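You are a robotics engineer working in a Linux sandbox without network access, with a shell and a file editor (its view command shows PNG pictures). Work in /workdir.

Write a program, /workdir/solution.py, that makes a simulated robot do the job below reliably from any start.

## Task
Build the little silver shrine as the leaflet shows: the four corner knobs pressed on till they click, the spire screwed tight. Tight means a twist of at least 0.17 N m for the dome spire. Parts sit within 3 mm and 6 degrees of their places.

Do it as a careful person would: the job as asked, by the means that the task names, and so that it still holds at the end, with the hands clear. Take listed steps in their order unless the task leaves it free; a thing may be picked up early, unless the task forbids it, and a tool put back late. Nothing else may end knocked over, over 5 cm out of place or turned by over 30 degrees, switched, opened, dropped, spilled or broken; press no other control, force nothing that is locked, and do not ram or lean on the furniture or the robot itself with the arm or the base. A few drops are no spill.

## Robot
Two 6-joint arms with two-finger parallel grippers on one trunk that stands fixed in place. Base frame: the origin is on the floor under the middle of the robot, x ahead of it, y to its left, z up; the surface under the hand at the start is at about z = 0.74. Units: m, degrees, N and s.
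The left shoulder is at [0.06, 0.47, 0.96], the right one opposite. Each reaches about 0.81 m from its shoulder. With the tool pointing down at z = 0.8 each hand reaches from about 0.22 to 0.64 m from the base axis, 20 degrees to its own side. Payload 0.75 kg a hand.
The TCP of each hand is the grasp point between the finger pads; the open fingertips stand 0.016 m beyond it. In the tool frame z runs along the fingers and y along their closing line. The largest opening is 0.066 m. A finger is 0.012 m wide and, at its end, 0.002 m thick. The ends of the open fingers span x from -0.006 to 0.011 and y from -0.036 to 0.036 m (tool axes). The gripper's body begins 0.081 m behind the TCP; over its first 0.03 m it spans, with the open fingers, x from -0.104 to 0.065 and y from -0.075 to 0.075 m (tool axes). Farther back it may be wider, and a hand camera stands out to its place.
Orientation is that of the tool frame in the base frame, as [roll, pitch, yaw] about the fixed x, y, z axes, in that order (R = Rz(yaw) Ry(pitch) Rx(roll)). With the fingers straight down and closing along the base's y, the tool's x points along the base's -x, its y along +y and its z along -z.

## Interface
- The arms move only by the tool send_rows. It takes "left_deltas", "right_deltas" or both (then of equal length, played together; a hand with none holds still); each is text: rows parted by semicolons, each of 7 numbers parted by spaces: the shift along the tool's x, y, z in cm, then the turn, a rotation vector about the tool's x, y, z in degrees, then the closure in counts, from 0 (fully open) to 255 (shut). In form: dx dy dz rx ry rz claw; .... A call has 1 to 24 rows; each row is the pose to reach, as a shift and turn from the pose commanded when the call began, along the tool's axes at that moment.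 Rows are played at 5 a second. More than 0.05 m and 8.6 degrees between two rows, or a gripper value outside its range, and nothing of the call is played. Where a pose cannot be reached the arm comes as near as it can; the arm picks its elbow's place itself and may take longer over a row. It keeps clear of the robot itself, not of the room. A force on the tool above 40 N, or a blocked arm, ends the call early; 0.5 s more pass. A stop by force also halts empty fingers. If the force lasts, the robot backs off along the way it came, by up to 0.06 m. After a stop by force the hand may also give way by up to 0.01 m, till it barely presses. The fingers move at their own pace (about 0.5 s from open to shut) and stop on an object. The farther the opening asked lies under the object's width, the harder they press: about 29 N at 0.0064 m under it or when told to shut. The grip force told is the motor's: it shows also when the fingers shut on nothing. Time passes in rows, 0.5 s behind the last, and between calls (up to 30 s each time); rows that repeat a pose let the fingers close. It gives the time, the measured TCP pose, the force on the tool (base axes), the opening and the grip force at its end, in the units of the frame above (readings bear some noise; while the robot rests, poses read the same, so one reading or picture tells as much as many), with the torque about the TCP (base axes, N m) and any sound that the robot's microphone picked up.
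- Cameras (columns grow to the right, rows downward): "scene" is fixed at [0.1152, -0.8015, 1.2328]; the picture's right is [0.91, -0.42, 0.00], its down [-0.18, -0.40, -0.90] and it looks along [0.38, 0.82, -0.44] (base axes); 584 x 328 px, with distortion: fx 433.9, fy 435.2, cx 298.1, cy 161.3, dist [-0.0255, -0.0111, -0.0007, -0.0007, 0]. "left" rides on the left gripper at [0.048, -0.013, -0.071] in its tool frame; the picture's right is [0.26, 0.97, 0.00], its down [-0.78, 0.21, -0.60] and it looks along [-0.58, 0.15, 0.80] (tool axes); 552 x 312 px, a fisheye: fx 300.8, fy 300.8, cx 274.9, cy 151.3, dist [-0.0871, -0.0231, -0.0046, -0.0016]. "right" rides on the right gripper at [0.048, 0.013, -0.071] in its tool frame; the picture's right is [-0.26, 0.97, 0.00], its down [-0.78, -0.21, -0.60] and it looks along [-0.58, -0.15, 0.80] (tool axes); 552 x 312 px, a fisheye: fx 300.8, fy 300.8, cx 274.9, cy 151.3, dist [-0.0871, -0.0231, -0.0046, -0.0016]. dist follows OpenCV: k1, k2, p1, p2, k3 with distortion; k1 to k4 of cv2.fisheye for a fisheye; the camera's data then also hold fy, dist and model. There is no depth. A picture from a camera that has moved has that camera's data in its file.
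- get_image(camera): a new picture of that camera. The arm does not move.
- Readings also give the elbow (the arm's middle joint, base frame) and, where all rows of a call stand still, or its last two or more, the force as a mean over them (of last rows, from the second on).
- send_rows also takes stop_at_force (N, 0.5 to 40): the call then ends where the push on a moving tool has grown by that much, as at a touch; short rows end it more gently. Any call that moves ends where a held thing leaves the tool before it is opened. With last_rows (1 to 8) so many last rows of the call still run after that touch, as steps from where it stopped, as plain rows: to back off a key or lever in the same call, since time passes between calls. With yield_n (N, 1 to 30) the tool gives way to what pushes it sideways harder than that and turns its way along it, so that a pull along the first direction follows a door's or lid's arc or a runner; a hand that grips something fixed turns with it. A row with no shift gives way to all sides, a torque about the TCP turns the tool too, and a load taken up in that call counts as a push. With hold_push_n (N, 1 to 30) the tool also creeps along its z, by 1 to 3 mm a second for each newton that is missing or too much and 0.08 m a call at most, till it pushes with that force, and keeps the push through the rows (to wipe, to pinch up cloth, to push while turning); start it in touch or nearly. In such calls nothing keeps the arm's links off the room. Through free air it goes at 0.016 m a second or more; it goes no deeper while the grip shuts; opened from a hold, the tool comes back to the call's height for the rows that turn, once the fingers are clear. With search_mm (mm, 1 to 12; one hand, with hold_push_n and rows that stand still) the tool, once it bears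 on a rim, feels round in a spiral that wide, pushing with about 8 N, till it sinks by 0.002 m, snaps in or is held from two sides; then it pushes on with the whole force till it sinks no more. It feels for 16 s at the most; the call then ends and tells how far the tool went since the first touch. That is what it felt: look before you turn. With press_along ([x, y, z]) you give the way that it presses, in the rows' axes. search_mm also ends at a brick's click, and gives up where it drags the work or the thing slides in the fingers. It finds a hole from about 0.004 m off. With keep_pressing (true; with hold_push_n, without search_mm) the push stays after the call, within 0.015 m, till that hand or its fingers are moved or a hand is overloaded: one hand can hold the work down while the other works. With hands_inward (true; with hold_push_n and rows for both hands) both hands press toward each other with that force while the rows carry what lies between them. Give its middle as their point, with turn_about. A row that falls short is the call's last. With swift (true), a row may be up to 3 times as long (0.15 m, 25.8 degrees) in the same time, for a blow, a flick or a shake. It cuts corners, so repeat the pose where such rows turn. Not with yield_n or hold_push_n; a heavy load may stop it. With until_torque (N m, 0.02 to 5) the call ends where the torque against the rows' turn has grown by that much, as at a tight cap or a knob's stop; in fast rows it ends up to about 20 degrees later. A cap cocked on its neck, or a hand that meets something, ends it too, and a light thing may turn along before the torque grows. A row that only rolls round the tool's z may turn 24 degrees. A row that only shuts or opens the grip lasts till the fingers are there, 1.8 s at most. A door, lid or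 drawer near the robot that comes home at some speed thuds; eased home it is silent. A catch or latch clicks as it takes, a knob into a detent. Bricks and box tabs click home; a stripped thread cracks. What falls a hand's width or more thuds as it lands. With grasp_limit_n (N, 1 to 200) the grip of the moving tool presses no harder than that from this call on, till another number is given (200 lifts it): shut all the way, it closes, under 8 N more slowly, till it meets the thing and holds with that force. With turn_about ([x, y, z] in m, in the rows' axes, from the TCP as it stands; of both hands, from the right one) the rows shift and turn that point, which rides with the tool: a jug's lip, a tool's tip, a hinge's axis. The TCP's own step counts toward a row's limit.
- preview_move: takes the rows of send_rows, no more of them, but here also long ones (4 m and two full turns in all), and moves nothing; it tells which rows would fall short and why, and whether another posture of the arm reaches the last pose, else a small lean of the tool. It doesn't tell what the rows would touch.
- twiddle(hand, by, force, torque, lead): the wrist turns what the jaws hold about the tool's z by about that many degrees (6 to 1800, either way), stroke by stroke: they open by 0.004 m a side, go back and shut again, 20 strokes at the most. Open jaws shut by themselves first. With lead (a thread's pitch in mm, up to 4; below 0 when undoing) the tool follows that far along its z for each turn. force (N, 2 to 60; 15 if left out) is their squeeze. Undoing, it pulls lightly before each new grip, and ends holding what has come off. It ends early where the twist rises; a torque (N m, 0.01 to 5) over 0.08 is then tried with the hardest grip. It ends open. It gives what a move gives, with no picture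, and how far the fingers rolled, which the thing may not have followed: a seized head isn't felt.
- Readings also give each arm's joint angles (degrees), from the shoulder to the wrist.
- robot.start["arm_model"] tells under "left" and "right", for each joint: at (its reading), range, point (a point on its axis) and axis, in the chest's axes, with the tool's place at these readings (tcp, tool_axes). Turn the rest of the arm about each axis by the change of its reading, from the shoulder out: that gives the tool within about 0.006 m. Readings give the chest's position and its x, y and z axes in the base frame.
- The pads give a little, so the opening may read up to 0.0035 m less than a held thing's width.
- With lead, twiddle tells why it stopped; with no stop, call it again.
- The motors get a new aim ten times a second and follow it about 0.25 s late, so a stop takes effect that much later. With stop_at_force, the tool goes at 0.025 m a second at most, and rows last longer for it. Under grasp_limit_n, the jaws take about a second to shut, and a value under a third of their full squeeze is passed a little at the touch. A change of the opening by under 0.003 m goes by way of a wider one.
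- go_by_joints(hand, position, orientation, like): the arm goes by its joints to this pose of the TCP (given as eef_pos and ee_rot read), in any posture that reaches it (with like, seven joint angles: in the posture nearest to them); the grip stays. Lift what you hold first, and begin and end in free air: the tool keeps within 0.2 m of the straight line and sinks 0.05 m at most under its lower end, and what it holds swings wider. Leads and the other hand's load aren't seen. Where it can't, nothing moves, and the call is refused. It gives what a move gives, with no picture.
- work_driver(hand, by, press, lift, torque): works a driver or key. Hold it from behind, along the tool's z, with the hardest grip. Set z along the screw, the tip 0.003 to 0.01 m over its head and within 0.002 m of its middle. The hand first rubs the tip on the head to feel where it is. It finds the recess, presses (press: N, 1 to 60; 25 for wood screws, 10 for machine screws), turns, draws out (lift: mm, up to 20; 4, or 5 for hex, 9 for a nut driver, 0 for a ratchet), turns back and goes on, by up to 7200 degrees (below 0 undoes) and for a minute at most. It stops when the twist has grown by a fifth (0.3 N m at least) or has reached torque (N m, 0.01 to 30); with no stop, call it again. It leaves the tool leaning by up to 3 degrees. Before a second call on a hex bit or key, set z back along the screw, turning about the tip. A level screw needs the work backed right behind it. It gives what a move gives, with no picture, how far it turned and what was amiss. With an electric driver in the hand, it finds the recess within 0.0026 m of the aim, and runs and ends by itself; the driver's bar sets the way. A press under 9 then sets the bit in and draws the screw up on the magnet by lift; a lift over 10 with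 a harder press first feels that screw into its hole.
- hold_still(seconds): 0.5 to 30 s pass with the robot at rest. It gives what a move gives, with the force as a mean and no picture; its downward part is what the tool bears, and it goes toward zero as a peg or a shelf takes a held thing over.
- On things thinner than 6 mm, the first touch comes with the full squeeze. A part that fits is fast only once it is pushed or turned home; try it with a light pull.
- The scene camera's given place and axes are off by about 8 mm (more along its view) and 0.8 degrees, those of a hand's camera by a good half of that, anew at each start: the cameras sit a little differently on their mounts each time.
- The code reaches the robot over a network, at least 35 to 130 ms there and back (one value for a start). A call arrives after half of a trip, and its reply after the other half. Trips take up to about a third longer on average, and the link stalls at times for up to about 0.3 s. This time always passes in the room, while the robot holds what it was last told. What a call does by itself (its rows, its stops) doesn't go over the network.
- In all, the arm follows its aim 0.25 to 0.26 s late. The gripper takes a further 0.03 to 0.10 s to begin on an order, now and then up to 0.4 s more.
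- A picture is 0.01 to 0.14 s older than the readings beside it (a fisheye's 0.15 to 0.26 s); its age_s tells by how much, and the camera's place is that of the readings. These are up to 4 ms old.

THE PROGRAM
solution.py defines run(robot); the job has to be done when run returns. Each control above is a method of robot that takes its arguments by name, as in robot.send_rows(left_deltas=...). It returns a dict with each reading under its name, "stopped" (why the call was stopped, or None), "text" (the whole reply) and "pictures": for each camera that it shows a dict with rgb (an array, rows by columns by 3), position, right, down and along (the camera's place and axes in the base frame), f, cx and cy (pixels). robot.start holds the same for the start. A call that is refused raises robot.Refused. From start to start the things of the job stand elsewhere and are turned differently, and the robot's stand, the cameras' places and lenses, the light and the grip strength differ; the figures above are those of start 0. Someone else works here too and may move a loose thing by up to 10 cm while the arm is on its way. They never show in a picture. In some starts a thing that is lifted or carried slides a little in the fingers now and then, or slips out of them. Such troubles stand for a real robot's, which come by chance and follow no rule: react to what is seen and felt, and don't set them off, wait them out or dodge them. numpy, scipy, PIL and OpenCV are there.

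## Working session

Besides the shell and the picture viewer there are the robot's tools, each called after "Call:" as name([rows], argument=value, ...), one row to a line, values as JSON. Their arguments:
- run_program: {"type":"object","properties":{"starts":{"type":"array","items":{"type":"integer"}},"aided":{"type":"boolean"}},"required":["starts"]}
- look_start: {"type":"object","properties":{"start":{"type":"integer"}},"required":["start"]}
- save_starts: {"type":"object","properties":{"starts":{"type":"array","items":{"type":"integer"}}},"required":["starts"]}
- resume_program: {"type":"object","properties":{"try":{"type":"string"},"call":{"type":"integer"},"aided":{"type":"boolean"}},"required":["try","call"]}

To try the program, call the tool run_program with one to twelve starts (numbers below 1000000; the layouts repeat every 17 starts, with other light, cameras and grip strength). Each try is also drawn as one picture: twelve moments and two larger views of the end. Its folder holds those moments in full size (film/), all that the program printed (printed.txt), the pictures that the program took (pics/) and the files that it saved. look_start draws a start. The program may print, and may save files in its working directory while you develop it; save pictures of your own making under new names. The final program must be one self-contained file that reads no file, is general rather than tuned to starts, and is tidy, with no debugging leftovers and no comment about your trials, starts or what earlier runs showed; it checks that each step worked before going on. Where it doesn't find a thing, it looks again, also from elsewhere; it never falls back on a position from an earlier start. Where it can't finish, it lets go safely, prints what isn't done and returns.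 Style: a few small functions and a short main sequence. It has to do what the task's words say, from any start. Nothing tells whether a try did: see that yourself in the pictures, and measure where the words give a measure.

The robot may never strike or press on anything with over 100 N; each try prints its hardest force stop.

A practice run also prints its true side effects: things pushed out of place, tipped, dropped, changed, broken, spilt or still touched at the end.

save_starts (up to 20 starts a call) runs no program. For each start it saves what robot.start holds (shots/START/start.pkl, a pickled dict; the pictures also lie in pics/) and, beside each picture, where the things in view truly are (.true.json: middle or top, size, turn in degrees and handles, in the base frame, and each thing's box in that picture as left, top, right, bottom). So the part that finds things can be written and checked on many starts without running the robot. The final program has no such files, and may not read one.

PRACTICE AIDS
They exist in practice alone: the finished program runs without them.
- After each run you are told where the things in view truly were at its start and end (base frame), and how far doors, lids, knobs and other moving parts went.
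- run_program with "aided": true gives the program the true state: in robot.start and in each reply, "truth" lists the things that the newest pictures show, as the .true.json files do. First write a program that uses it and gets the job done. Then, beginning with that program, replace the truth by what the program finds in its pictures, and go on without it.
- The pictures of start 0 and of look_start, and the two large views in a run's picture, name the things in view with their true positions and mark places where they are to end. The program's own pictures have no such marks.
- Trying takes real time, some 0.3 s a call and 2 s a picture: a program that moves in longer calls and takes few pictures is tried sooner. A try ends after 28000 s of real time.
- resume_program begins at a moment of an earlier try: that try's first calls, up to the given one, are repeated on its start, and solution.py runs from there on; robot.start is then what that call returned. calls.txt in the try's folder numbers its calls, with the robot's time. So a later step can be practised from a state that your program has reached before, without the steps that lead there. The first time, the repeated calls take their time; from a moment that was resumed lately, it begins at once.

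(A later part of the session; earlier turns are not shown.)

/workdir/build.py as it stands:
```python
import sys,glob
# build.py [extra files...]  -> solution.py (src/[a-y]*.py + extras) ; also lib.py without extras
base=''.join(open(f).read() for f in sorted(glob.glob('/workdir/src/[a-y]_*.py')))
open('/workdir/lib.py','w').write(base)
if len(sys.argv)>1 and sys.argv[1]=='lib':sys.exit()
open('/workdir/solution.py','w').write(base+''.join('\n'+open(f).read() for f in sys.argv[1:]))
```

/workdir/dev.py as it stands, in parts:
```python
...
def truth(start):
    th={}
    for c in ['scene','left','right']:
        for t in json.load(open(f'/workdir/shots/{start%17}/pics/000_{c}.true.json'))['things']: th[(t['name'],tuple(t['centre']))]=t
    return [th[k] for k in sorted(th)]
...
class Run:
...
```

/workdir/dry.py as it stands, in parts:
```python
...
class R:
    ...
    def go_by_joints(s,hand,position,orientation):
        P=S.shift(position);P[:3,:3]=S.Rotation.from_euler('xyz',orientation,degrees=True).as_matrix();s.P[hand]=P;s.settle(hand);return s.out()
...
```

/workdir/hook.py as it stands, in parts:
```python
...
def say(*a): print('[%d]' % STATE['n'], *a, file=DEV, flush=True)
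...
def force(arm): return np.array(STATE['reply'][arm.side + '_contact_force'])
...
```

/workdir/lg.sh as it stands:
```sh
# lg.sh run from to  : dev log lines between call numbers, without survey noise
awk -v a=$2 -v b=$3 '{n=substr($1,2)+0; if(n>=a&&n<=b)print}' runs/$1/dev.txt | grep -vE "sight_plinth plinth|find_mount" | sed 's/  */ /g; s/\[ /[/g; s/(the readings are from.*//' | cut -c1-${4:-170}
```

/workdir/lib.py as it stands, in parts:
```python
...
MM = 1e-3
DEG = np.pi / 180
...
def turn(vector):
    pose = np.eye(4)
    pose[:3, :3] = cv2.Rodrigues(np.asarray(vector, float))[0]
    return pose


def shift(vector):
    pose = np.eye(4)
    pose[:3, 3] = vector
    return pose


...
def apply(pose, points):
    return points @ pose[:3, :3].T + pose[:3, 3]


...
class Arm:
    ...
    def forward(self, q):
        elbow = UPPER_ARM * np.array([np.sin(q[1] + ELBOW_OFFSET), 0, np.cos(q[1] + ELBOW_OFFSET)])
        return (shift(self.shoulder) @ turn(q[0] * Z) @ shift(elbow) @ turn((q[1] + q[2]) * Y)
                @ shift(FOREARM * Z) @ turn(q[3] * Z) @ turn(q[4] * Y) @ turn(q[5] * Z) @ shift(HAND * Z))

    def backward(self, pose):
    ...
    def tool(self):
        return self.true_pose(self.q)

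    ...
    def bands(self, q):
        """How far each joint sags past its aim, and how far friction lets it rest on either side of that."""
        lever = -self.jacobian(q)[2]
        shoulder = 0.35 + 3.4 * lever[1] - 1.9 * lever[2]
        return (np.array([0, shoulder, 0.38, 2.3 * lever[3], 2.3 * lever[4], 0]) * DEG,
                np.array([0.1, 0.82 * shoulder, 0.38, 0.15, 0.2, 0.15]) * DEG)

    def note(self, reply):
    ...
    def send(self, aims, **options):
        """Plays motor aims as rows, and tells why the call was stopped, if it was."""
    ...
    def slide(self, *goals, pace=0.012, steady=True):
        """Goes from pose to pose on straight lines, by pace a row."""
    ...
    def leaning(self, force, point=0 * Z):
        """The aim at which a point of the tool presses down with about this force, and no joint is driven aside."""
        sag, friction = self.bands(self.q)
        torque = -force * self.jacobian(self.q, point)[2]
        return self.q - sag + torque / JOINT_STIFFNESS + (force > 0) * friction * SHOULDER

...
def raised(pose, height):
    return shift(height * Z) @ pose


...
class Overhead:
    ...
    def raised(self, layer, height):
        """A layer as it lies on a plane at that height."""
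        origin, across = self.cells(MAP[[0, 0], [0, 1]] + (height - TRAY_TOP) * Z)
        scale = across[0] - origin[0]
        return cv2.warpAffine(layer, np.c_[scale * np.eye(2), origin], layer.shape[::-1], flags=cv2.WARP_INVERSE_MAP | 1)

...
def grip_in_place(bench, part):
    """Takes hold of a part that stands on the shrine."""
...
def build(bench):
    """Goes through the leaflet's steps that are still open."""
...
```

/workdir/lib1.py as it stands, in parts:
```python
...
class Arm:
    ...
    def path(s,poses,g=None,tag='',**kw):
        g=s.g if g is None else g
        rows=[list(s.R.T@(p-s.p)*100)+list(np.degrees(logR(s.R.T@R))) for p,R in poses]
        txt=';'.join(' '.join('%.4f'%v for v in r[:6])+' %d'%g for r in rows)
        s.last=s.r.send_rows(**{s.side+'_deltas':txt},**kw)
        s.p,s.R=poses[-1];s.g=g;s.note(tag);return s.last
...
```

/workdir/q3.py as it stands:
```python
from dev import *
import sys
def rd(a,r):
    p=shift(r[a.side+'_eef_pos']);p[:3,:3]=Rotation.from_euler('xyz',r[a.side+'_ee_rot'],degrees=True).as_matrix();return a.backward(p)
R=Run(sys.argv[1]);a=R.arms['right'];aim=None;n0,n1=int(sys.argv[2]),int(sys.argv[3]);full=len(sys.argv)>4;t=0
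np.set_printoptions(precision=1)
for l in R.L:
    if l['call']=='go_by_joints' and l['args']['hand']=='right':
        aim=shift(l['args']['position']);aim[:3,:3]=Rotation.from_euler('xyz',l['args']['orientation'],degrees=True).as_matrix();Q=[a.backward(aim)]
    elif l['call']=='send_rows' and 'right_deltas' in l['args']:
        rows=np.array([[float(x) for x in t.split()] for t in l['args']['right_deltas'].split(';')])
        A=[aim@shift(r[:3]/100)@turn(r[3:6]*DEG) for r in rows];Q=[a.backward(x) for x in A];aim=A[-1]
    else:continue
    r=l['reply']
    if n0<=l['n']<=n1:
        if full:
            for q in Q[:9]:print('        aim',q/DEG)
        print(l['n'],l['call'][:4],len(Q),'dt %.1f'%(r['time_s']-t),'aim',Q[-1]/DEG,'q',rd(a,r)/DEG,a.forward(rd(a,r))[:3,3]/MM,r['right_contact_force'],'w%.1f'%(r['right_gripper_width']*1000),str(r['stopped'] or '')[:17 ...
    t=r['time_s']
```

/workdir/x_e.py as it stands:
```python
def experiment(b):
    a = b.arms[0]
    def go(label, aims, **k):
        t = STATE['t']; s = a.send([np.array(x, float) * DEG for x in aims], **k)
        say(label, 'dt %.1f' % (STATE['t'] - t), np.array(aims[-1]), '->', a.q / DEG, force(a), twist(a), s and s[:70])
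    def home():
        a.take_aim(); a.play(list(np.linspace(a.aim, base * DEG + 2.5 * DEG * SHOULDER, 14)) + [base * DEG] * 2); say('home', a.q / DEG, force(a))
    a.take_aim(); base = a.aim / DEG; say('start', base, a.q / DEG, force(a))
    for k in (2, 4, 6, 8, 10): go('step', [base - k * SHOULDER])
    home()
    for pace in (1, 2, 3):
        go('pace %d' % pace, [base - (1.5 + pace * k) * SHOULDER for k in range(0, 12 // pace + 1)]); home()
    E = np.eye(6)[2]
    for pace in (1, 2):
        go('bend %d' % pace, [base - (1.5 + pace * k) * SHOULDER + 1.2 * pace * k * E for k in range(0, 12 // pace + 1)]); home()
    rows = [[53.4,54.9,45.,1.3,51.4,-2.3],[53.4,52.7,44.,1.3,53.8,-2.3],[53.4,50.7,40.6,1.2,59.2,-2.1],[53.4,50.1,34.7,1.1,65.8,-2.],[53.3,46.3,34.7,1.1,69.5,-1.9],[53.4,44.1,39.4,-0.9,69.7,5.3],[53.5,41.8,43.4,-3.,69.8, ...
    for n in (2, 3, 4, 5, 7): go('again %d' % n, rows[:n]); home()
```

```bash
cd /workdir; for s in 0 1 6; do grep -E "STOCK|\] +(side railing|arched panel) " runs/011_start$s/dev.txt | head -9; done; python3 - <<'E'
from dev import *
for N in range(17):
    print(N,[(t['name'].split()[-1],t['centre'][:2],t['yaw']) for t in truth(N) if t['name'].split()[-1] in('railing','panel','plinth')])
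E
```

```text
[98] STOCK t=223 cpu 204 14 board [ 307. -471.  622.  168.] easel [  0.18 723.21]
[98]    arched panel [0.568, -0.293, 0.796] tilt 0 yaw 90 
[240] STOCK t=520 cpu 147 16 board [ 307.  -469.5  622.   169.5] easel [  0.18 722.42]
[240]    arched panel [0.345, -0.197, 0.82] tilt 0 yaw 117 built
[240]    side railing [0.583, -0.387, 0.775] tilt 0 yaw 90 
[240]    side railing [0.59, -0.033, 0.775] tilt 0 yaw 90 
[302] STOCK t=653 cpu 57 16 board [ 307.  -471.   623.5  169.5] easel [  0.17 722.36]
[302]    arched panel [0.345, -0.197, 0.82] tilt 0 yaw 117 built
[302]    side railing [0.583, -0.388, 0.775] tilt 0 yaw 90 
[98] STOCK t=224 cpu 202 14 board [ 262.  -514.5  577.   120. ] easel [  0.02 660.28]
[98]    arched panel [0.523, -0.338, 0.796] tilt 0 yaw 90 
[193] STOCK t=409 cpu 53 16 board [ 262.  -516.   578.5  123. ] easel [  0.02 661.06]
[193]    arched panel [0.391, -0.271, 0.82] tilt 0 yaw -15 built
[193]    side railing [0.538, -0.434, 0.775] tilt 0 yaw 90 
[193]    side railing [0.546, -0.083, 0.775] tilt 0 yaw 90 
[426] STOCK t=815 cpu 47 16 board [ 262.  -516.   578.5  121.5] easel [  0.01 656.69]
[426]    arched panel [0.392, -0.271, 0.821] tilt 1 yaw -15 built
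[426]    side railing [0.451, -0.246, 0.801] tilt 1 yaw 75 built
[53] STOCK t=112 cpu 62 16 board [ 361.  -474.   677.5  165. ] easel [  0.05 729.13]
[53]    arched panel [0.62, -0.297, 0.796] tilt 0 yaw 90 
[53]    side railing [0.634, -0.393, 0.775] tilt 0 yaw 90 
[53]    side railing [0.648, -0.042, 0.775] tilt 0 yaw 90 
[147] STOCK t=341 cpu 188 14 board [ 361. -474.  679.  165.] easel [  0.05 730.98]
[147]    arched panel [0.62, -0.299, 0.796] tilt 0 yaw 90 
[264] STOCK t=576 cpu 53 16 board [ 361.  -474.   677.5  166.5] easel [  0.05 726.06]
[264]    arched panel [0.482, -0.221, 0.82] tilt 0 yaw 7 built
[264]    side railing [0.636, -0.393, 0.775] tilt 0 yaw 90 
0 [('panel', [0.565, -0.29], -90.0), ('plinth', [0.388, -0.174], 116.0), ('railing', [0.58, -0.385], -90.0), ('railing', [0.59, -0.035], -90.0)]
1 [('panel', [0.515, -0.34], -90.0), ('plinth', [0.398, -0.226], 165.0), ('railing', [0.53, -0.435], -90.0), ('railing', [0.54, -0.085], -90.0)]
2 [('panel', [0.565, -0.29], -90.0), ('plinth', [0.436, -0.15], -90.0), ('railing', [0.58, -0.385], -90.0), ('railing', [0.59, -0.035], -90.0)]
3 [('panel', [0.565, -0.29], -90.0), ('plinth', [0.436, -0.15], -90.0), ('railing', [0.58, -0.385], -90.0), ('railing', [0.59, -0.035], -90.0)]
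4 [('panel', [0.515, -0.34], -90.0), ('plinth', [0.452, -0.143], -90.0), ('railing', [0.53, -0.435], -90.0), ('railing', [0.54, -0.085], -90.0)]
5 [('panel', [0.515, -0.29], -90.0), ('plinth', [0.391, -0.183], 2.0), ('railing', [0.53, -0.385], -90.0), ('railing', [0.54, -0.035], -90.0)]
6 [('panel', [0.615, -0.29], -90.0), ('plinth', [0.538, -0.12], -173.0), ('railing', [0.63, -0.385], -90.0), ('railing', [0.64, -0.035], -90.0)]
7 [('panel', [0.565, -0.34], -90.0), ('plinth', [0.371, -0.235], 12.0), ('railing', [0.58, -0.435], -90.0), ('railing', [0.59, -0.085], -90.0)]
8 [('panel', [0.515, -0.29], -90.0), ('plinth', [0.386, -0.15], -90.0), ('railing', [0.53, -0.385], -90.0), ('railing', [0.54, -0.035], -90.0)]
9 [('panel', [0.515, -0.29], -90.0), ('plinth', [0.44, -0.087], -169.0), ('railing', [0.53, -0.385], -90.0), ('railing', [0.54, -0.035], -90.0)]
10 [('panel', [0.515, -0.29], -90.0), ('plinth', [0.349, -0.182], 102.0), ('railing', [0.53, -0.385], -90.0), ('railing', [0.54, -0.035], -90.0)]
11 [('panel', [0.515, -0.29], -90.0), ('plinth', [0.382, -0.146], -173.0), ('railing', [0.53, -0.385], -90.0), ('railing', [0.54, -0.035], -90.0)]
12 [('panel', [0.565, -0.29], -90.0), ('plinth', [0.442, -0.147], -13.0), ('railing', [0.58, -0.385], -90.0), ('railing', [0.59, -0.035], -90.0)]
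13 [('panel', [0.515, -0.29], -90.0), ('plinth', [0.421, -0.166], 86.0), ('railing', [0.53, -0.385], -90.0), ('railing', [0.54, -0.035], -90.0)]
14 [('panel', [0.565, -0.34], -90.0), ('plinth', [0.48, -0.18], -78.0), ('railing', [0.58, -0.435], -90.0), ('railing', [0.59, -0.085], -90.0)]
15 [('panel', [0.565, -0.34], -90.0), ('plinth', [0.536, -0.203], 13.0), ('railing', [0.58, -0.435], -90.0), ('railing', [0.59, -0.085], -90.0)]
16 [('panel', [0.565, -0.34], -90.0), ('plinth', [0.407, -0.162], 136.0), ('railing', [0.58, -0.435], -90.0), ('railing', [0.59, -0.085], -90.0)]
```

```bash
cd /workdir
bash lg.sh 011_start10 395 440 150; bash lg.sh 011_start8 483 503 150;  bash lg.sh 011_start1 512 540 150
```

```text
[400] line_up [1.29 1.63 18.8 ] [12.2 -8.34 0. ] [1.2 2.2 -0.3]
[401] dip [0.46 -0.35 5.48] [10.61 -7.13 -0.03] [-1.5 -1.6 2.4]
[402] slide [1.51 0.7 -1.17] [10.71 -7.17 0.01] [1. 1.2 4.8]
[403] # send_rows None ['heard: snap']
[403] lean [1.42 1.24 -2.49] [10.8 -7.21 0.02] [-1.1 -0.2 5.9]
[403] sink True
[407] see_base roof 0.59 0.42 [1.55 0.47 -2.24 0.14 0.04 0.37]
[407] check_seated corner knob 0.81 1.00 [-2.08 -0.78 0.04 0.17 -0.03 -0.03]
[407] seated [0.314, -0.239, 0.893] TRUE [0.313, -0.238, 0.895] y-161.0 t0 TRUE [0.348, -0.182, 0.771] y102.0 t0
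[407] == dome right onto roof from [390. -29. 752.] to [340. -185. 895.] cost 4.2 skew 0 lean 0/0 t=678 cpu 2
[409] fit_from dome 0.70 0.99 [-0.11 -2.51 -1.56 0.25 0.1 -0.59]
[409] fit_from dome 0.70 0.99 [-0.11 -2.51 -1.56 0.25 0.1 -0.59]
[409] loose [0.389, -0.031, 0.769] TRUE [0.389, -0.028, 0.771] y169.0 t0
[415] shut 54.7 [0.36 0.32 -1.6 0.12 0.18 0.06] [-5. -4.9 4.2]
[417] see_held dome 0.64 0.84 [0.31 -0.14 -1.46 0.13 -0.07 0.18]
[417] see_held dome 0.65 0.83 [0.27 -0.22 -1.46 0.25 -0.14 0.57]
[417] held at [4.32 -0.12 7.37] open 54.7
[419] see_held dome 0.58 0.84 [0.1 -0.03 0.14 0.03 0.25 0.1 ]
[419] see_held dome 0.57 0.84 [0.11 -0.04 0.14 0.05 0.27 0.37]
[419] held at [4.37 -0.14 7.52] open 54.7
[419] see_base roof 0.96 0.25 [-1.65 -0.4 1.7 0.28 -0.05 0.14]
[421] see_held dome 0.53 0.84 [-0.06 -0.08 -0.03 0.12 -0.1 0.09]
[421] see_held dome 0.53 0.84 [-0.07 -0.11 0. 0.15 -0.09 0.24]
[421] held at [4.33 -0.2 7.49] open 54.7
[421] see_base roof 0.95 0.26 [0.08 -0.25 0.17 -0.03 -0.1 0.03]
[421] start [1.55 1.08 57.5 ] [-0.04 -0.34 0.01] [2. 1.3 -1.1]
[424] line_up [-0.01 0.07 57.27] [-0.34 -0.05 0.3 ] [-0.2 0.5 -0.6]
[425] dip [1.22 0.12 43.11] [-1.62 0.94 0.33] [-0.8 -1.7 0.4]
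[426] slide [1.03 0.04 32.59] [-1.6 0.95 0.29] [0.8 1.3 2.3]
[427] slide [1.23 0.14 22.39] [-1.67 1.02 0.35] [0.8 0.3 3.5]
[428] slide [0.94 -0.03 11.58] [-1.66 1.04 0.41] [0.7 0.2 2. ]
[429] slide [1.04 0.2 1.06] [-1.64 1.06 0.47] [0.3 1. 3.9]
[430] lean [1.22 0.2 -0.15] [-1.64 1.06 0.48] [2.5 1. 13.5]
[430] sink True
[434] see_base roof 0.98 0.37 [0.29 0.34 0.78 0. -0.03 -0.08]
[434] check_seated dome 0.36 0.96 [0.61 -0.25 -0.85 -0.25 -0.03 -0.06]
[434] seated [0.339, -0.186, 0.917] TRUE [0.34, -0.184, 0.915] y-177.0 t0 TRUE [0.348, -0.182, 0.771] y102.0 t0
[434] == spire right onto roof from [298. -66. 752.] to [339. -186. 940.] cost 4.0 skew 0 lean 8/8 t=717 cpu 2
[436] fit_from spire 0.64 1.00 [-0.54 -0.19 -1.46 0.57 0.17 -0.14]
[436] fit_from spire 0.64 1.00 [-0.54 -0.19 -1.46 0.57 0.17 -0.14]
[436] loose [0.298, -0.066, 0.776] TRUE [0.298, -0.065, 0.777] y69.0 t0
[483] see_held dome 0.63 0.80 [0.05 0.05 0.01 -0.11 0.12 -0.02]
[483] see_held dome 0.63 0.80 [0.08 0.08 -0.01 -0.25 0.17 -0.23]
[483] held at [2.09 0.21 7.22] open 54.5
[483] see_base roof 0.95 0.21 [-0.89 -0.99 -0.04 -0.07 0.33 -0.1 ]
[485] see_held dome 0.60 0.80 [-0.03 -0.15 0.06 0.06 0.03 -0.14]
[485] see_held dome 0.60 0.80 [-0.05 -0.18 0.08 0.03 0.04 -0.31]
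[485] held at [2.06 0.08 7.28] open 54.5
[485] see_base roof 0.79 0.22 [1.39 0.26 1.12 -0.5 -0.4 0.41]
[485] start [-1.38 -0.88 56.71] [0.57 0.37 -0.45] [0.6 0.7 -1.4]
[493] line_up [0.93 -1.34 58.01] [0.06 -0.52 0.29] [-0.4 -1.1 -1.6]
[494] dip [2.29 -0.07 48.9 ] [-0.5 0.05 0.19] [-6.1 -6.7 4.1]
[495] stir [3.98 0.24 48.58] [-0.49 -0.22 0.31] [0. 0.4 7.2]
[496] # send_rows None ['heard: pop, pop, pop, pop']
[496] stir [5.65 1.91 48.06] [-0.28 -0.43 0.21] [2.5 2.4 8.3]
[497] stir [7.95 3.43 45.93] [-0.19 -0.77 0.33] [4.4 4.7 6.8]
[498] slide [10.15 5.86 43.98] [0.71 -1.7 0.23] [1.6 0.3 9.2]
[499] stir [10.62 5.7 39.27] [0.57 -1.42 0.28] [1.1 1.4 4.2]
[500] slide [12.6 7.72 34.94] [1.2 -2.06 0.28] [2.3 1.4 6.4]
[501] slide [11.35 6.61 20.03] [0.72 -1.56 0.3 ] [1.4 1.3 2.3]
[502] slide [11.11 6.11 9.32] [0.79 -1.63 0.2 ] [1.3 1.4 3. ]
[503] slide [11.03 6.37 -0.3 ] [0.72 -1.55 0.21] [1.2 1.5 3.8]
[512] shut 14.1 [1.23 1.38 0.42 0.55 0.01 0.09] [-1.3 -1.5 2.4]
[514] see_held corner knob 0.86 0.53 [-0.43 -0.05 -0.53 -0.12 0.21 -0.04]
[514] see_held corner knob 0.87 0.53 [-0.3 0. -0.8 -0.6 0.25 -0.19]
[514] held at [2.57 -0.07 13.52] open 14.1
[517] see_held corner knob 0.65 0.53 [0.09 0.01 -0.25 -0.19 0.15 -0.07]
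[517] see_held corner knob 0.71 0.52 [0.24 0.1 -0.64 -0.8 -0.22 -0.27]
[517] held at [2.63 -0.09 13.27] open 14.1
[517] see_base roof 0.48 0.43 [-3.33 1.45 1.93 -0.83 -0.12 1.38]
[519] see_held corner knob 0.64 0.53 [-0.09 0.07 0.2 -0.07 -0.47 -0.02]
[519] see_held corner knob 0.59 0.53 [-0.03 0.11 0. -0.2 -0.77 -0.07]
[519] held at [2.63 -0.04 13.48] open 14.1
[519] see_base roof 0.41 0.40 [-0.02 -0.32 -0.4 -0.16 -0.14 0.09]
[519] start [1.16 0.39 19.57] [-0.26 -0.5 0.16] [-0.5 -2.1 -1. ]
[520] line_up [1.19 0.72 19.78] [-0.18 -0.57 0.15] [-1.3 -0.5 -0.4]
[521] dip [-0.22 0.65 8.44] [-0.93 0.53 0.1 ] [-2.6 -2.8 4. ]
[522] stir [1.14 1.6 8.26] [-0.78 0.11 0.25] [-3. 0.2 5.8]
[523] stir [2.13 2.4 7.55] [-0.77 -0.17 0.32] [-0.4 0.1 4.8]
[524] stir [2.95 3.12 6.76] [-0.69 -0.53 0.58] [-1.5 -1.2 4.6]
[525] # send_rows None ['heard: pop, pop']
[525] stir [3.82 3.27 5.05] [-0.75 -0.74 0.77] [-0.4 -0.3 3.1]
[525] sink False
[526] slide [0.66 -0.92 35.51] [-0.05 0. 0.11] [4.3 3.4 0.6]
[527] see_held corner knob 0.48 0.53 [-0.11 0.44 0.36 -0.03 -0.44 -0.01]
[527] see_held corner knob 0.90 0.51 [-2.69 -0.29 -1.82 0.23 -15.11 0.16]
[527] held at [2.47 -0.28 12.37] open 14.1
[527] see_base roof 0.39 0.46 [1.27 -0.38 0.14 -0.7 -0.03 -0.24]
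[528] slide [1.34 -1.04 19.15] [0.29 0.48 -0.12] [1.5 0.6 -0.8]
[529] see_held corner knob 0.96 0.49 [-0.09 0.06 -0.14 0.07 -1.28 0.05]
[529] see_held corner knob 1.00 0.51 [-0.23 0.19 -0.61 0.14 -3.5 -0.02]
[529] held at [2.58 -0.2 12.33] open 14.1
[529] see_base roof 0.66 0.19 [2.18 -1.48 -1.13 0.03 0.04 -0.99]
[529] start [-3.01 -0.01 19.78] [-0.97 -0.66 1.11] [1.5 0.6 -0.8]
[530] line_up [1.34 0.63 19.09] [-0.99 -1.59 0.13] [1.4 1.7 -0.6]
[531] dip [-0.11 -0.32 4.5 ] [-2.1 -0.08 -0.08] [-0.1 -0.3 2. ]
[532] lean [0.36 -0.86 0.35] [-2.38 -0.09 -0.01] [1.1 1.3 3.8]
[532] sink True
[533] # send_rows None ['heard: snap']
[533] lean [0.43 -0.19 -1.16] [-2.45 -0.3 -0.05] [-0.9 0.3 18.4]
[534] lean [1.23 -1.17 -3.8 ] [-2.54 -0.65 0.16] [-3.5 -0.7 19.2]
[535] lean [1.72 -0.78 -4. ] [-2.55 -0.93 0.28] [-1.5 -0.1 29.7]
[536] # send_rows None ['heard: pop']
[539] see_base roof 0.72 0.52 [-0.25 0.71 -0.81 0.08 0.21 -1.54]
[539] check_seated corner knob 0.94 0.69 [-0.74 -0.62 -1.42 0.08 -0.09 0.06]
[539] seated [0.368, -0.184, 0.894] TRUE [0.36, -0.187, 0.894] y2.0 t0 TRUE [0.398, -0.227, 0.771] y165.0 t0
[539] == corner knob right onto roof from [595. -156. 740.] to [348. -255. 881.] cost 11.0 skew 0 lean 16/16 t=1041 cpu 1
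```

```bash
cd /workdir; export OMP_NUM_THREADS=1; cat > calls.py <<'E'
from dev import *
import os
def rd(a,r):
    p=shift(r[a.side+'_eef_pos']);p[:3,:3]=Rotation.from_euler('xyz',r[a.side+'_ee_rot'],degrees=True).as_matrix();return a.backward(p)
def calls(pattern,side='right'):
  for d in sorted(glob.glob('/workdir/runs/'+pattern)):
    R=Run(os.path.basename(d));a=R.arms[side];aim=None;q=None;claw=0
    for l in R.L:
        if l['call']=='go_by_joints' and l['args']['hand']==side:
            aim=shift(l['args']['position']);aim[:3,:3]=Rotation.from_euler('xyz',l['args']['orientation'],degrees=True).as_matrix();q=rd(a,l['reply'])
        if l['call']=='send_rows' and side+'_deltas' in l['args'] and aim is not None:
            rows=np.array([[float(x) for x in t.split()] for t in l['args'][side+'_deltas'].split(';')])
            A=[aim@shift(r[:3]/100)@turn(r[3:6]*DEG) for r in rows];Q=np.array([a.backward(x) for x in [aim]+A]);r=l['reply'];q1=rd(a,r)
            yield dict(run=os.path.basename(d),n=l['n'],arm=a,Q=Q,q0=q,q1=q1,claw0=claw,claw=rows[-1,6],r=r,J=np.array(r[side+'_joint angles'])[[0,1,3,4,5,6]]*DEG)
            aim=A[-1];q=q1;claw=rows[-1,6]
E
cat > q5.py <<'E'
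from calls import *
np.set_printoptions(precision=3)
C=[c for c in calls('011_*') if not c['r']['stopped']]
print('IK vs joint readings',np.mean([c['q1']-c['J'] for c in C],0)/DEG,np.std([c['q1']-c['J'] for c in C],0)/DEG)
def show(name,sel):
    S=[c for c in C if sel(c,np.ptp(c['Q'],axis=0)/DEG)];D=np.array([c['q1']-c['q0'] for c in S])/DEG
    print(name,len(S),'mean',D.mean(0),'sd',D.std(0),'mad',1.48*np.median(abs(D-np.median(D,0)),0))
show('still, claw same',lambda c,p:p.max()<.01 and c['claw']==c['claw0'])
show('still, opening',lambda c,p:p.max()<.01 and c['claw']<c['claw0'])
show('j1 only open',lambda c,p:p[[0,2,3,4,5]].max()<.01 and p[1]>.01 and c['claw']<250)
show('j1 only open small',lambda c,p:p[[0,2,3,4,5]].max()<.01 and .5>p[1]>.01 and c['claw']<250)
show('wrist only',lambda c,p:p[[0,1,2]].max()<.01 and p[3:5].max()>.01)
show('j4 only',lambda c,p:p[[0,1,2,3,5]].max()<.01 and p[4]>.01)
show('j3 only',lambda c,p:p[[0,1,2,4,5]].max()<.01 and p[3]>.01)
show('j5 only small',lambda c,p:p[:5].max()<.01 and .01<p[5]<3)
show('j5 only big',lambda c,p:p[:5].max()<.01 and p[5]>3 and c['claw']<250)
# residual after calls
S=[c for c in C if np.ptp(c['Q'],axis=0)[[0,1,2]].max()<.01*DEG and np.ptp(c['Q'],axis=0)[3:5].max()>.01*DEG]
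for c in S[100:140]:print(c['n'],len(c['Q'])-1,'daim',(c['Q'][-1]-c['Q'][0])[3:]/DEG,'dq',(c['q1']-c['q0'])/DEG,'lag',(c['q1']-c['Q'][-1]-c['arm'].bands(c['q1'])[0])[2:]/DEG)
E
python3 q5.py
```

```text
IK vs joint readings [-0.003 -0.077  0.095 -0.002 -0.036  0.043] [0.038 0.048 0.074 0.061 0.07  0.063]
still, claw same 57 mean [ 0.002 -0.003 -0.008 -0.005  0.006 -0.292] sd [0.02  0.025 0.037 0.052 0.056 0.204] mad [0.013 0.018 0.034 0.008 0.036 0.221]
still, opening 226 mean [-0.001  0.056 -0.006  0.002 -0.016 -0.011] sd [0.055 0.133 0.095 0.109 0.16  0.126] mad [0.029 0.059 0.064 0.097 0.111 0.048]
j1 only open 314 mean [ 0.     0.482  0.008  0.012 -0.09  -0.017] sd [0.042 0.233 0.167 0.172 0.267 0.17 ] mad [0.031 0.234 0.082 0.09  0.198 0.076]
j1 only open small 113 mean [-0.003  0.362 -0.012  0.007 -0.021 -0.01 ] sd [0.032 0.205 0.19  0.126 0.24  0.15 ] mad [0.03  0.208 0.084 0.058 0.178 0.065]
wrist only 845 mean [ 0.    -0.008 -0.009 -0.007 -0.085 -0.008] sd [0.043 0.049 0.129 0.319 0.471 0.246] mad [0.029 0.041 0.072 0.22  0.418 0.106]
j4 only 340 mean [ 0.    -0.007 -0.008 -0.002 -0.041  0.002] sd [0.044 0.049 0.14  0.165 0.523 0.171] mad [0.031 0.042 0.075 0.091 0.48  0.084]
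j3 only 89 mean [ 0.002 -0.007  0.    -0.063 -0.055  0.01 ] sd [0.04  0.042 0.088 0.347 0.205 0.141] mad [0.026 0.035 0.059 0.362 0.132 0.099]
j5 only small 6 mean [ 0.002 -0.014  0.006  0.002 -0.075  0.001] sd [0.029 0.023 0.058 0.057 0.162 0.039] mad [0.008 0.031 0.019 0.009 0.039 0.01 ]
j5 only big 43 mean [  -0.028   -0.014   -0.021   -0.065   -0.008 -158.392] sd [ 0.039  0.042  0.077  0.115  0.16  46.07 ] mad [0.039 0.038 0.061 0.132 0.131 0.49 ]
550 2 daim [ 0.     0.475 -0.   ] dq [-0.011  0.014 -0.048  0.011  0.153 -0.119] lag [ 0.198  0.097 -0.556 -0.021]
551 2 daim [-0.     0.369  0.   ] dq [ 0.024 -0.01  -0.049 -0.335  0.79   0.087] lag [ 0.149 -0.24  -0.13   0.066]
561 2 daim [ 0.42  -0.546 -0.   ] dq [-0.038  0.036 -0.056  0.147 -0.524 -0.035] lag [ 0.068 -0.182  0.056 -0.185]
562 2 daim [0.131 0.475 0.   ] dq [ 0.02  -0.056  0.004  0.251  0.296  0.128] lag [ 0.072 -0.061 -0.121 -0.057]
563 2 daim [-0.376 -0.403 -0.646] dq [-0.005  0.016 -0.045 -0.299 -0.192 -0.286] lag [0.027 0.015 0.088 0.303]
564 2 daim [ 0.323  0.467 -0.   ] dq [ 0.081 -0.047  0.075 -0.101 -0.099  0.152] lag [ 0.102 -0.409 -0.478  0.455]
565 2 daim [-0.     0.183  0.   ] dq [-0.152 -0.017  0.012  0.367  0.541 -0.404] lag [ 0.114 -0.041 -0.117  0.051]
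566 2 daim [ 0.   -0.73 -0.  ] dq [ 0.014  0.05  -0.113  0.131 -0.35  -0.079] lag [ 0.001  0.091  0.26  -0.027]
567 2 daim [-0.164  0.573 -0.   ] dq [ 0.025 -0.002 -0.016 -0.046  0.16   0.051] lag [-0.015  0.209 -0.152  0.024]
579 2 daim [ 0.    -0.541 -0.   ] dq [ 0.063 -0.024  0.022 -0.133 -0.291  0.028] lag [ 0.238 -0.045  0.28   0.072]
602 2 daim [ 0.    -0.209  0.   ] dq [-0.068  0.009 -0.034  0.001  0.025  0.032] lag [-0.118 -0.074  0.488  0.327]
614 2 daim [ 0.213 -0.997 -0.   ] dq [ 0.011 -0.058 -0.072  0.351 -1.142 -0.089] lag [ 0.334 -0.026 -0.126 -0.102]
615 2 daim [-0.346  0.472  0.   ] dq [ 0.002  0.03   0.047 -0.243  0.201  0.078] lag [ 0.381  0.075 -0.395 -0.024]
666 2 daim [ 0.    -0.834  0.   ] dq [-0.023  0.016 -0.115  0.205 -0.374 -0.147] lag [-0.028 -0.049  0.495  0.083]
675 2 daim [ 0.348  0.456 -0.   ] dq [-0.01  -0.015  0.02   0.102 -0.014  0.069] lag [-0.043 -0.242 -0.407  0.031]
676 2 daim [0.11 0.18 0.  ] dq [ 0.079 -0.016 -0.014 -0.079  0.24  -0.009] lag [-0.057 -0.432 -0.346  0.022]
689 2 daim [-0.4 -0.  -0. ] dq [ 0.083 -0.034  0.06  -0.435 -0.1    0.219] lag [-0.13  -0.018 -0.003 -0.041]
704 2 daim [ 0.555 -0.    -0.   ] dq [ 0.01  -0.003 -0.036  0.     0.04   0.01 ] lag [-0.168 -0.361  0.117 -0.184]
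719 2 daim [-0.344 -0.506 -0.   ] dq [ 0.038 -0.02  -0.035 -0.392 -0.178 -0.111] lag [0.139 0.067 0.238 0.009]
730 2 daim [-0.568  0.862  0.   ] dq [-0.173 -0.045  0.117 -0.699  0.414  0.107] lag [-0.205 -0.084 -0.501  0.101]
731 2 daim [0.627 0.    0.   ] dq [ 0.009  0.01  -0.007  0.269  0.315 -0.01 ] lag [-0.212 -0.44  -0.184  0.09 ]
733 2 daim [-0.574 -0.331 -0.   ] dq [-0.051 -0.046  0.055 -0.192 -0.389 -0.259] lag [0.067 0.204 0.067 0.075]
792 2 daim [-0.     0.738 -0.   ] dq [ 0.155  0.004 -0.027 -0.112  0.939  0.165] lag [-0.298 -0.066  0.152 -0.079]
794 2 daim [-0.317 -0.225  0.   ] dq [ 0.012  0.067 -0.196 -0.087 -0.176  0.042] lag [-0.211  0.27   0.249 -0.107]
795 2 daim [-0.149  0.648 -0.   ] dq [-0.04  -0.034  0.082 -0.35   0.174 -0.04 ] lag [-0.129  0.067 -0.224 -0.147]
796 2 daim [ 0.515 -0.     0.   ] dq [ 0.015 -0.031  0.029  0.095 -0.051  0.288] lag [-0.099 -0.353 -0.275  0.142]
810 2 daim [0.    0.649 0.   ] dq [-0.028 -0.009 -0.002  0.004  0.327 -0.032] lag [-0.184  0.118 -0.295 -0.018]
812 2 daim [0.37 0.   0.  ] dq [-0.022  0.021 -0.056  0.447  0.058 -0.206] lag [ 0.029 -0.159 -0.067 -0.146]
827 2 daim [-0.618 -0.446 -0.   ] dq [-0.038 -0.031  0.021 -0.323 -0.444 -0.114] lag [ 0.15   0.302  0.064 -0.159]
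59 2 daim [ 0.449 -0.565 -0.   ] dq [ 0.005 -0.045 -0.021  0.093 -0.238 -0.026] lag [-0.02  -0.417  0.297 -0.083]
60 2 daim [ 0.252 -0.    -0.   ] dq [ 0.001 -0.014  0.018  0.377  0.    -0.024] lag [-0.002 -0.289  0.297 -0.107]
70 2 daim [-0.428 -0.987 -0.   ] dq [-0.106 -0.057  0.045 -0.076 -0.657  0.025] lag [0.01  0.218 0.341 0.004]
71 2 daim [ 0.56 -0.21  0.  ] dq [-0.014 -0.002 -0.054  0.13  -0.358 -0.013] lag [-0.044 -0.211  0.19  -0.009]
72 2 daim [-0.     0.618  0.   ] dq [ 0.009  0.009  0.025  0.026  0.188 -0.001] lag [-0.019 -0.185 -0.238 -0.01 ]
84 2 daim [ 0.   -0.37  0.  ] dq [ 0.029  0.03  -0.015 -0.046 -0.743  0.057] lag [-0.136 -0.058 -0.174  0.05 ]
85 2 daim [ 0.     0.422 -0.   ] dq [-0.028 -0.    -0.059 -0.031  0.598 -0.015] lag [-0.195 -0.089  0.007  0.035]
95 2 daim [-0.    -0.648  0.   ] dq [-0.01   0.031 -0.022  0.053 -0.789 -0.033] lag [-0.209 -0.046  0.124  0.11 ]
96 2 daim [ 0.     0.494 -0.   ] dq [ 0.012 -0.01   0.015 -0.001 -0.005  0.012] lag [-0.194 -0.047 -0.375  0.122]
97 2 daim [-0.     0.155  0.   ] dq [ 0.002 -0.01   0.039  0.    -0.029  0.001] lag [-0.154 -0.046 -0.56   0.123]
98 2 daim [ 0.     0.134 -0.   ] dq [ 0.132 -0.008  0.018 -0.191  0.467  0.342] lag [-0.136 -0.238 -0.223  0.465]
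```

```bash
cd /workdir; export OMP_NUM_THREADS=1; cat > q6.py <<'E'
from calls import *
np.set_printoptions(precision=3)
C=[c for c in calls('011_*') if not c['r']['stopped']]
prev={}
for a,b in zip(C,C[1:]): b['J0']=a['J'] if b['n']-a['n']<=2 and a['run']==b['run'] else None
def show(name,sel):
    S=[c for c in C if c.get('J0') is not None and sel(c,np.ptp(c['Q'],axis=0)/DEG) and abs(c['q0'][3])<15*DEG]
    D=np.array([c['q1']-c['q0'] for c in S])/DEG;DJ=np.array([c['J']-c['J0'] for c in S])/DEG
    print(name,len(S),'\n ik sd',D.std(0),'\n joint sd',DJ.std(0));print(np.corrcoef(D.T).round(2));print(np.corrcoef(DJ.T).round(2))
    lat=[]
    for c in S:
        a=c['arm'];n=np.array([-np.sin(c['q0'][0]),np.cos(c['q0'][0]),0]);T0,T1=a.forward(c['q0']),a.forward(c['q1'])
        lat.append([(apply(T1,z*Z)-apply(T0,z*Z))@n/MM for z in(0.1,0,-0.1,-0.2)])
    print(' lateral sd at +100,TCP,-100,wrist',np.std(lat,0))
show('j4 only',lambda c,p:p[[0,1,2,3,5]].max()<.01 and p[4]>.01)
show('j1 only open',lambda c,p:p[[0,2,3,4,5]].max()<.01 and p[1]>.01 and c['claw']<250)
E
python3 q6.py
```

```text
j4 only 320 
 ik sd [0.045 0.047 0.134 0.161 0.519 0.17 ] 
 joint sd [0.048 0.026 0.107 0.152 0.516 0.155]
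[[ 1.    0.04 -0.02 -0.56 -0.01  0.66]
 [ 0.04  1.   -0.69 -0.    0.05  0.06]
 [-0.02 -0.69  1.   -0.01 -0.07 -0.02]
 [-0.56 -0.   -0.01  1.    0.11 -0.74]
 [-0.01  0.05 -0.07  0.11  1.    0.02]
 [ 0.66  0.06 -0.02 -0.74  0.02  1.  ]]
[[ 1.   -0.06 -0.02 -0.39 -0.08  0.44]
 [-0.06  1.   -0.22  0.04  0.03 -0.02]
 [-0.02 -0.22  1.    0.04 -0.03 -0.  ]
 [-0.39  0.04  0.04  1.    0.13 -0.68]
 [-0.08  0.03 -0.03  0.13  1.   -0.04]
 [ 0.44 -0.02 -0.   -0.68 -0.04  1.  ]]
 lateral sd at +100,TCP,-100,wrist [0.566 0.396 0.293 0.327]
j1 only open 285 
 ik sd [0.043 0.235 0.152 0.155 0.261 0.141] 
 joint sd [0.043 0.233 0.127 0.155 0.242 0.131]
[[ 1.    0.01 -0.01 -0.34  0.07  0.57]
 [ 0.01  1.   -0.24 -0.05  0.2   0.  ]
 [-0.01 -0.24  1.    0.03 -0.56 -0.1 ]
 [-0.34 -0.05  0.03  1.   -0.07 -0.7 ]
 [ 0.07  0.2  -0.56 -0.07  1.    0.16]
 [ 0.57  0.   -0.1  -0.7   0.16  1.  ]]
[[ 1.    0.03 -0.04 -0.19  0.13  0.43]
 [ 0.03  1.   -0.19 -0.02  0.15 -0.02]
 [-0.04 -0.19  1.    0.   -0.45 -0.09]
 [-0.19 -0.02  0.    1.   -0.01 -0.6 ]
 [ 0.13  0.15 -0.45 -0.01  1.    0.15]
 [ 0.43 -0.02 -0.09 -0.6   0.15  1.  ]]
 lateral sd at +100,TCP,-100,wrist [0.617 0.447 0.329 0.327]
```

```bash
cd /workdir; python3 mkres.py 011_start10 407
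cat > x_e.py <<'E'
def jgo(a, aim):
    pose = a.forward(aim); ang = Rotation.from_matrix(pose[:3, :3]).as_euler("xyz", degrees=True)
    r = a.note(a.robot.go_by_joints(hand=a.side, position=pose[:3, 3].tolist(), orientation=ang.tolist())); a.aim = aim
    return r['stopped']
def experiment(b):
    a = b.arms[0]; E = np.eye(6)
    a.slide(raised(a.tool, 0.05))
    def series(label, f, steps):
        say(label)
        for st in steps:
            q, t = a.q, STATE['t']; f(a.aim + st * DEG); say('  ', st, 'dq', (a.q - q) / DEG, 'lag', (a.q - a.aim) / DEG, 'dt %.1f' % (STATE['t'] - t))
    J = lambda aim: jgo(a, aim); S = lambda aim: a.send([aim]); S4 = lambda aim: a.send([aim] * 4)
    for name, f in (('joints', J), ('rows', S), ('rows4', S4)):
        series(name + ' j1', f, [0.5 * E[1]] * 7 + [-0.7 * E[1]] * 5)
        series(name + ' j4', f, [0.3 * E[4]] * 4 + [-0.3 * E[4]] * 4)
    series('joints j3', J, [0.15 * E[3]] * 6 + [-0.15 * E[3]] * 6)
    series('joints j0', J, [0.1 * E[0]] * 6 + [-0.1 * E[0]] * 6)
    series('joints j2', J, [0.25 * E[2]] * 6 + [-0.25 * E[2]] * 6)
    series('rows tiny', S, [0.002 * E[1]] * 5 + [0.02 * E[1]] * 5)
    roof = b.top
    grip_in_place(b, roof); base = a.leaning(1); jgo(a, base); p0 = a.tool[:3, 3]
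    for k in range(1, 30):
        jgo(a, base + k * 0.1 * DEG * E[0]); say('sway', k, (a.tool[:3, 3] - p0) / MM, (a.q - a.aim) / DEG, force(a))
        if 'pop' in STATE['reply']['text']: break
E
python3 build.py hook.py x_res.py x_e.py
```

```text
checkpoint dome 407 {'right': 132, 'left': 0}
```

Call:
resume_program(try="011_start10", call=407, aided=true)

```text
start 10: the program ran to its end; ended at 794 s after 129 calls; force stops 0; side effects: shrine roof is still touched; picture: runs/013_start10/film.png
truly, at the start (base frame, m): shrine plinth middle [0.349, -0.182, 0.771], turned 102.0 degrees; lotus seat middle [0.57, -0.203, 0.762], turned -160.0 degrees; arched panel middle [0.515, -0.29, 0.796], turned -90.0 degrees; side railing middle [0.53, -0.385, 0.775], turned -90.0 degrees; side railing middle [0.54, -0.035, 0.775], turned -90.0 degrees; shrine pillar middle [0.325, -0.29, 0.81], turned -90.0 degrees; shrine pillar middle [0.325, -0.35, 0.81], turned -90.0 degrees; shrine pillar middle [0.395, -0.29, 0.81], turned -90.0 degrees; shrine pillar middle [0.395, -0.35, 0.81], turned -90.0 degrees; shrine roof middle [0.356, 0.094, 0.787], turned -17.0 degrees; fluted dome middle [0.389, -0.028, 0.771], turned 169.0 degrees; corner knob middle [0.441, -0.437, 0.765], turned -117.0 degrees; corner knob middle [0.397, -0.406, 0.765], turned 102.0 degrees; corner knob middle [0.424, -0.51, 0.753], turned 178.0 degrees; corner knob middle [0.464, -0.141, 0.765], turned 173.0 degrees; dome spire middle [0.298, -0.065, 0.777], turned 69.0 degrees
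truly, at the end (base frame, m): shrine plinth middle [0.349, -0.182, 0.771], turned 102.0 degrees; lotus seat middle [0.344, -0.183, 0.786], turned 152.0 degrees; arched panel middle [0.301, -0.192, 0.82], turned -78.0 degrees; side railing middle [0.356, -0.233, 0.805], turned 12.0 degrees; shrine pillar middle [0.365, -0.129, 0.834], turned 146.0 degrees; shrine pillar middle [0.293, -0.144, 0.834], turned -154.0 degrees; shrine pillar middle [0.313, -0.236, 0.834], turned -78.0 degrees; shrine pillar middle [0.385, -0.221, 0.834], turned 28.0 degrees; shrine roof middle [0.339, -0.18, 0.911], turned -78.0 degrees; fluted dome middle [0.389, -0.028, 0.771], turned 169.0 degrees; corner knob middle [0.364, -0.128, 0.895], turned 135.0 degrees; corner knob middle [0.292, -0.143, 0.896], turned 66.0 degrees; corner knob middle [0.385, -0.219, 0.896], turned -48.0 degrees; corner knob middle [0.312, -0.235, 0.896], turned -163.0 degrees; dome spire middle [0.298, -0.065, 0.777], turned 69.0 degrees; green work board middle [0.415, -0.15, 0.753], turned -90.0 degrees
```

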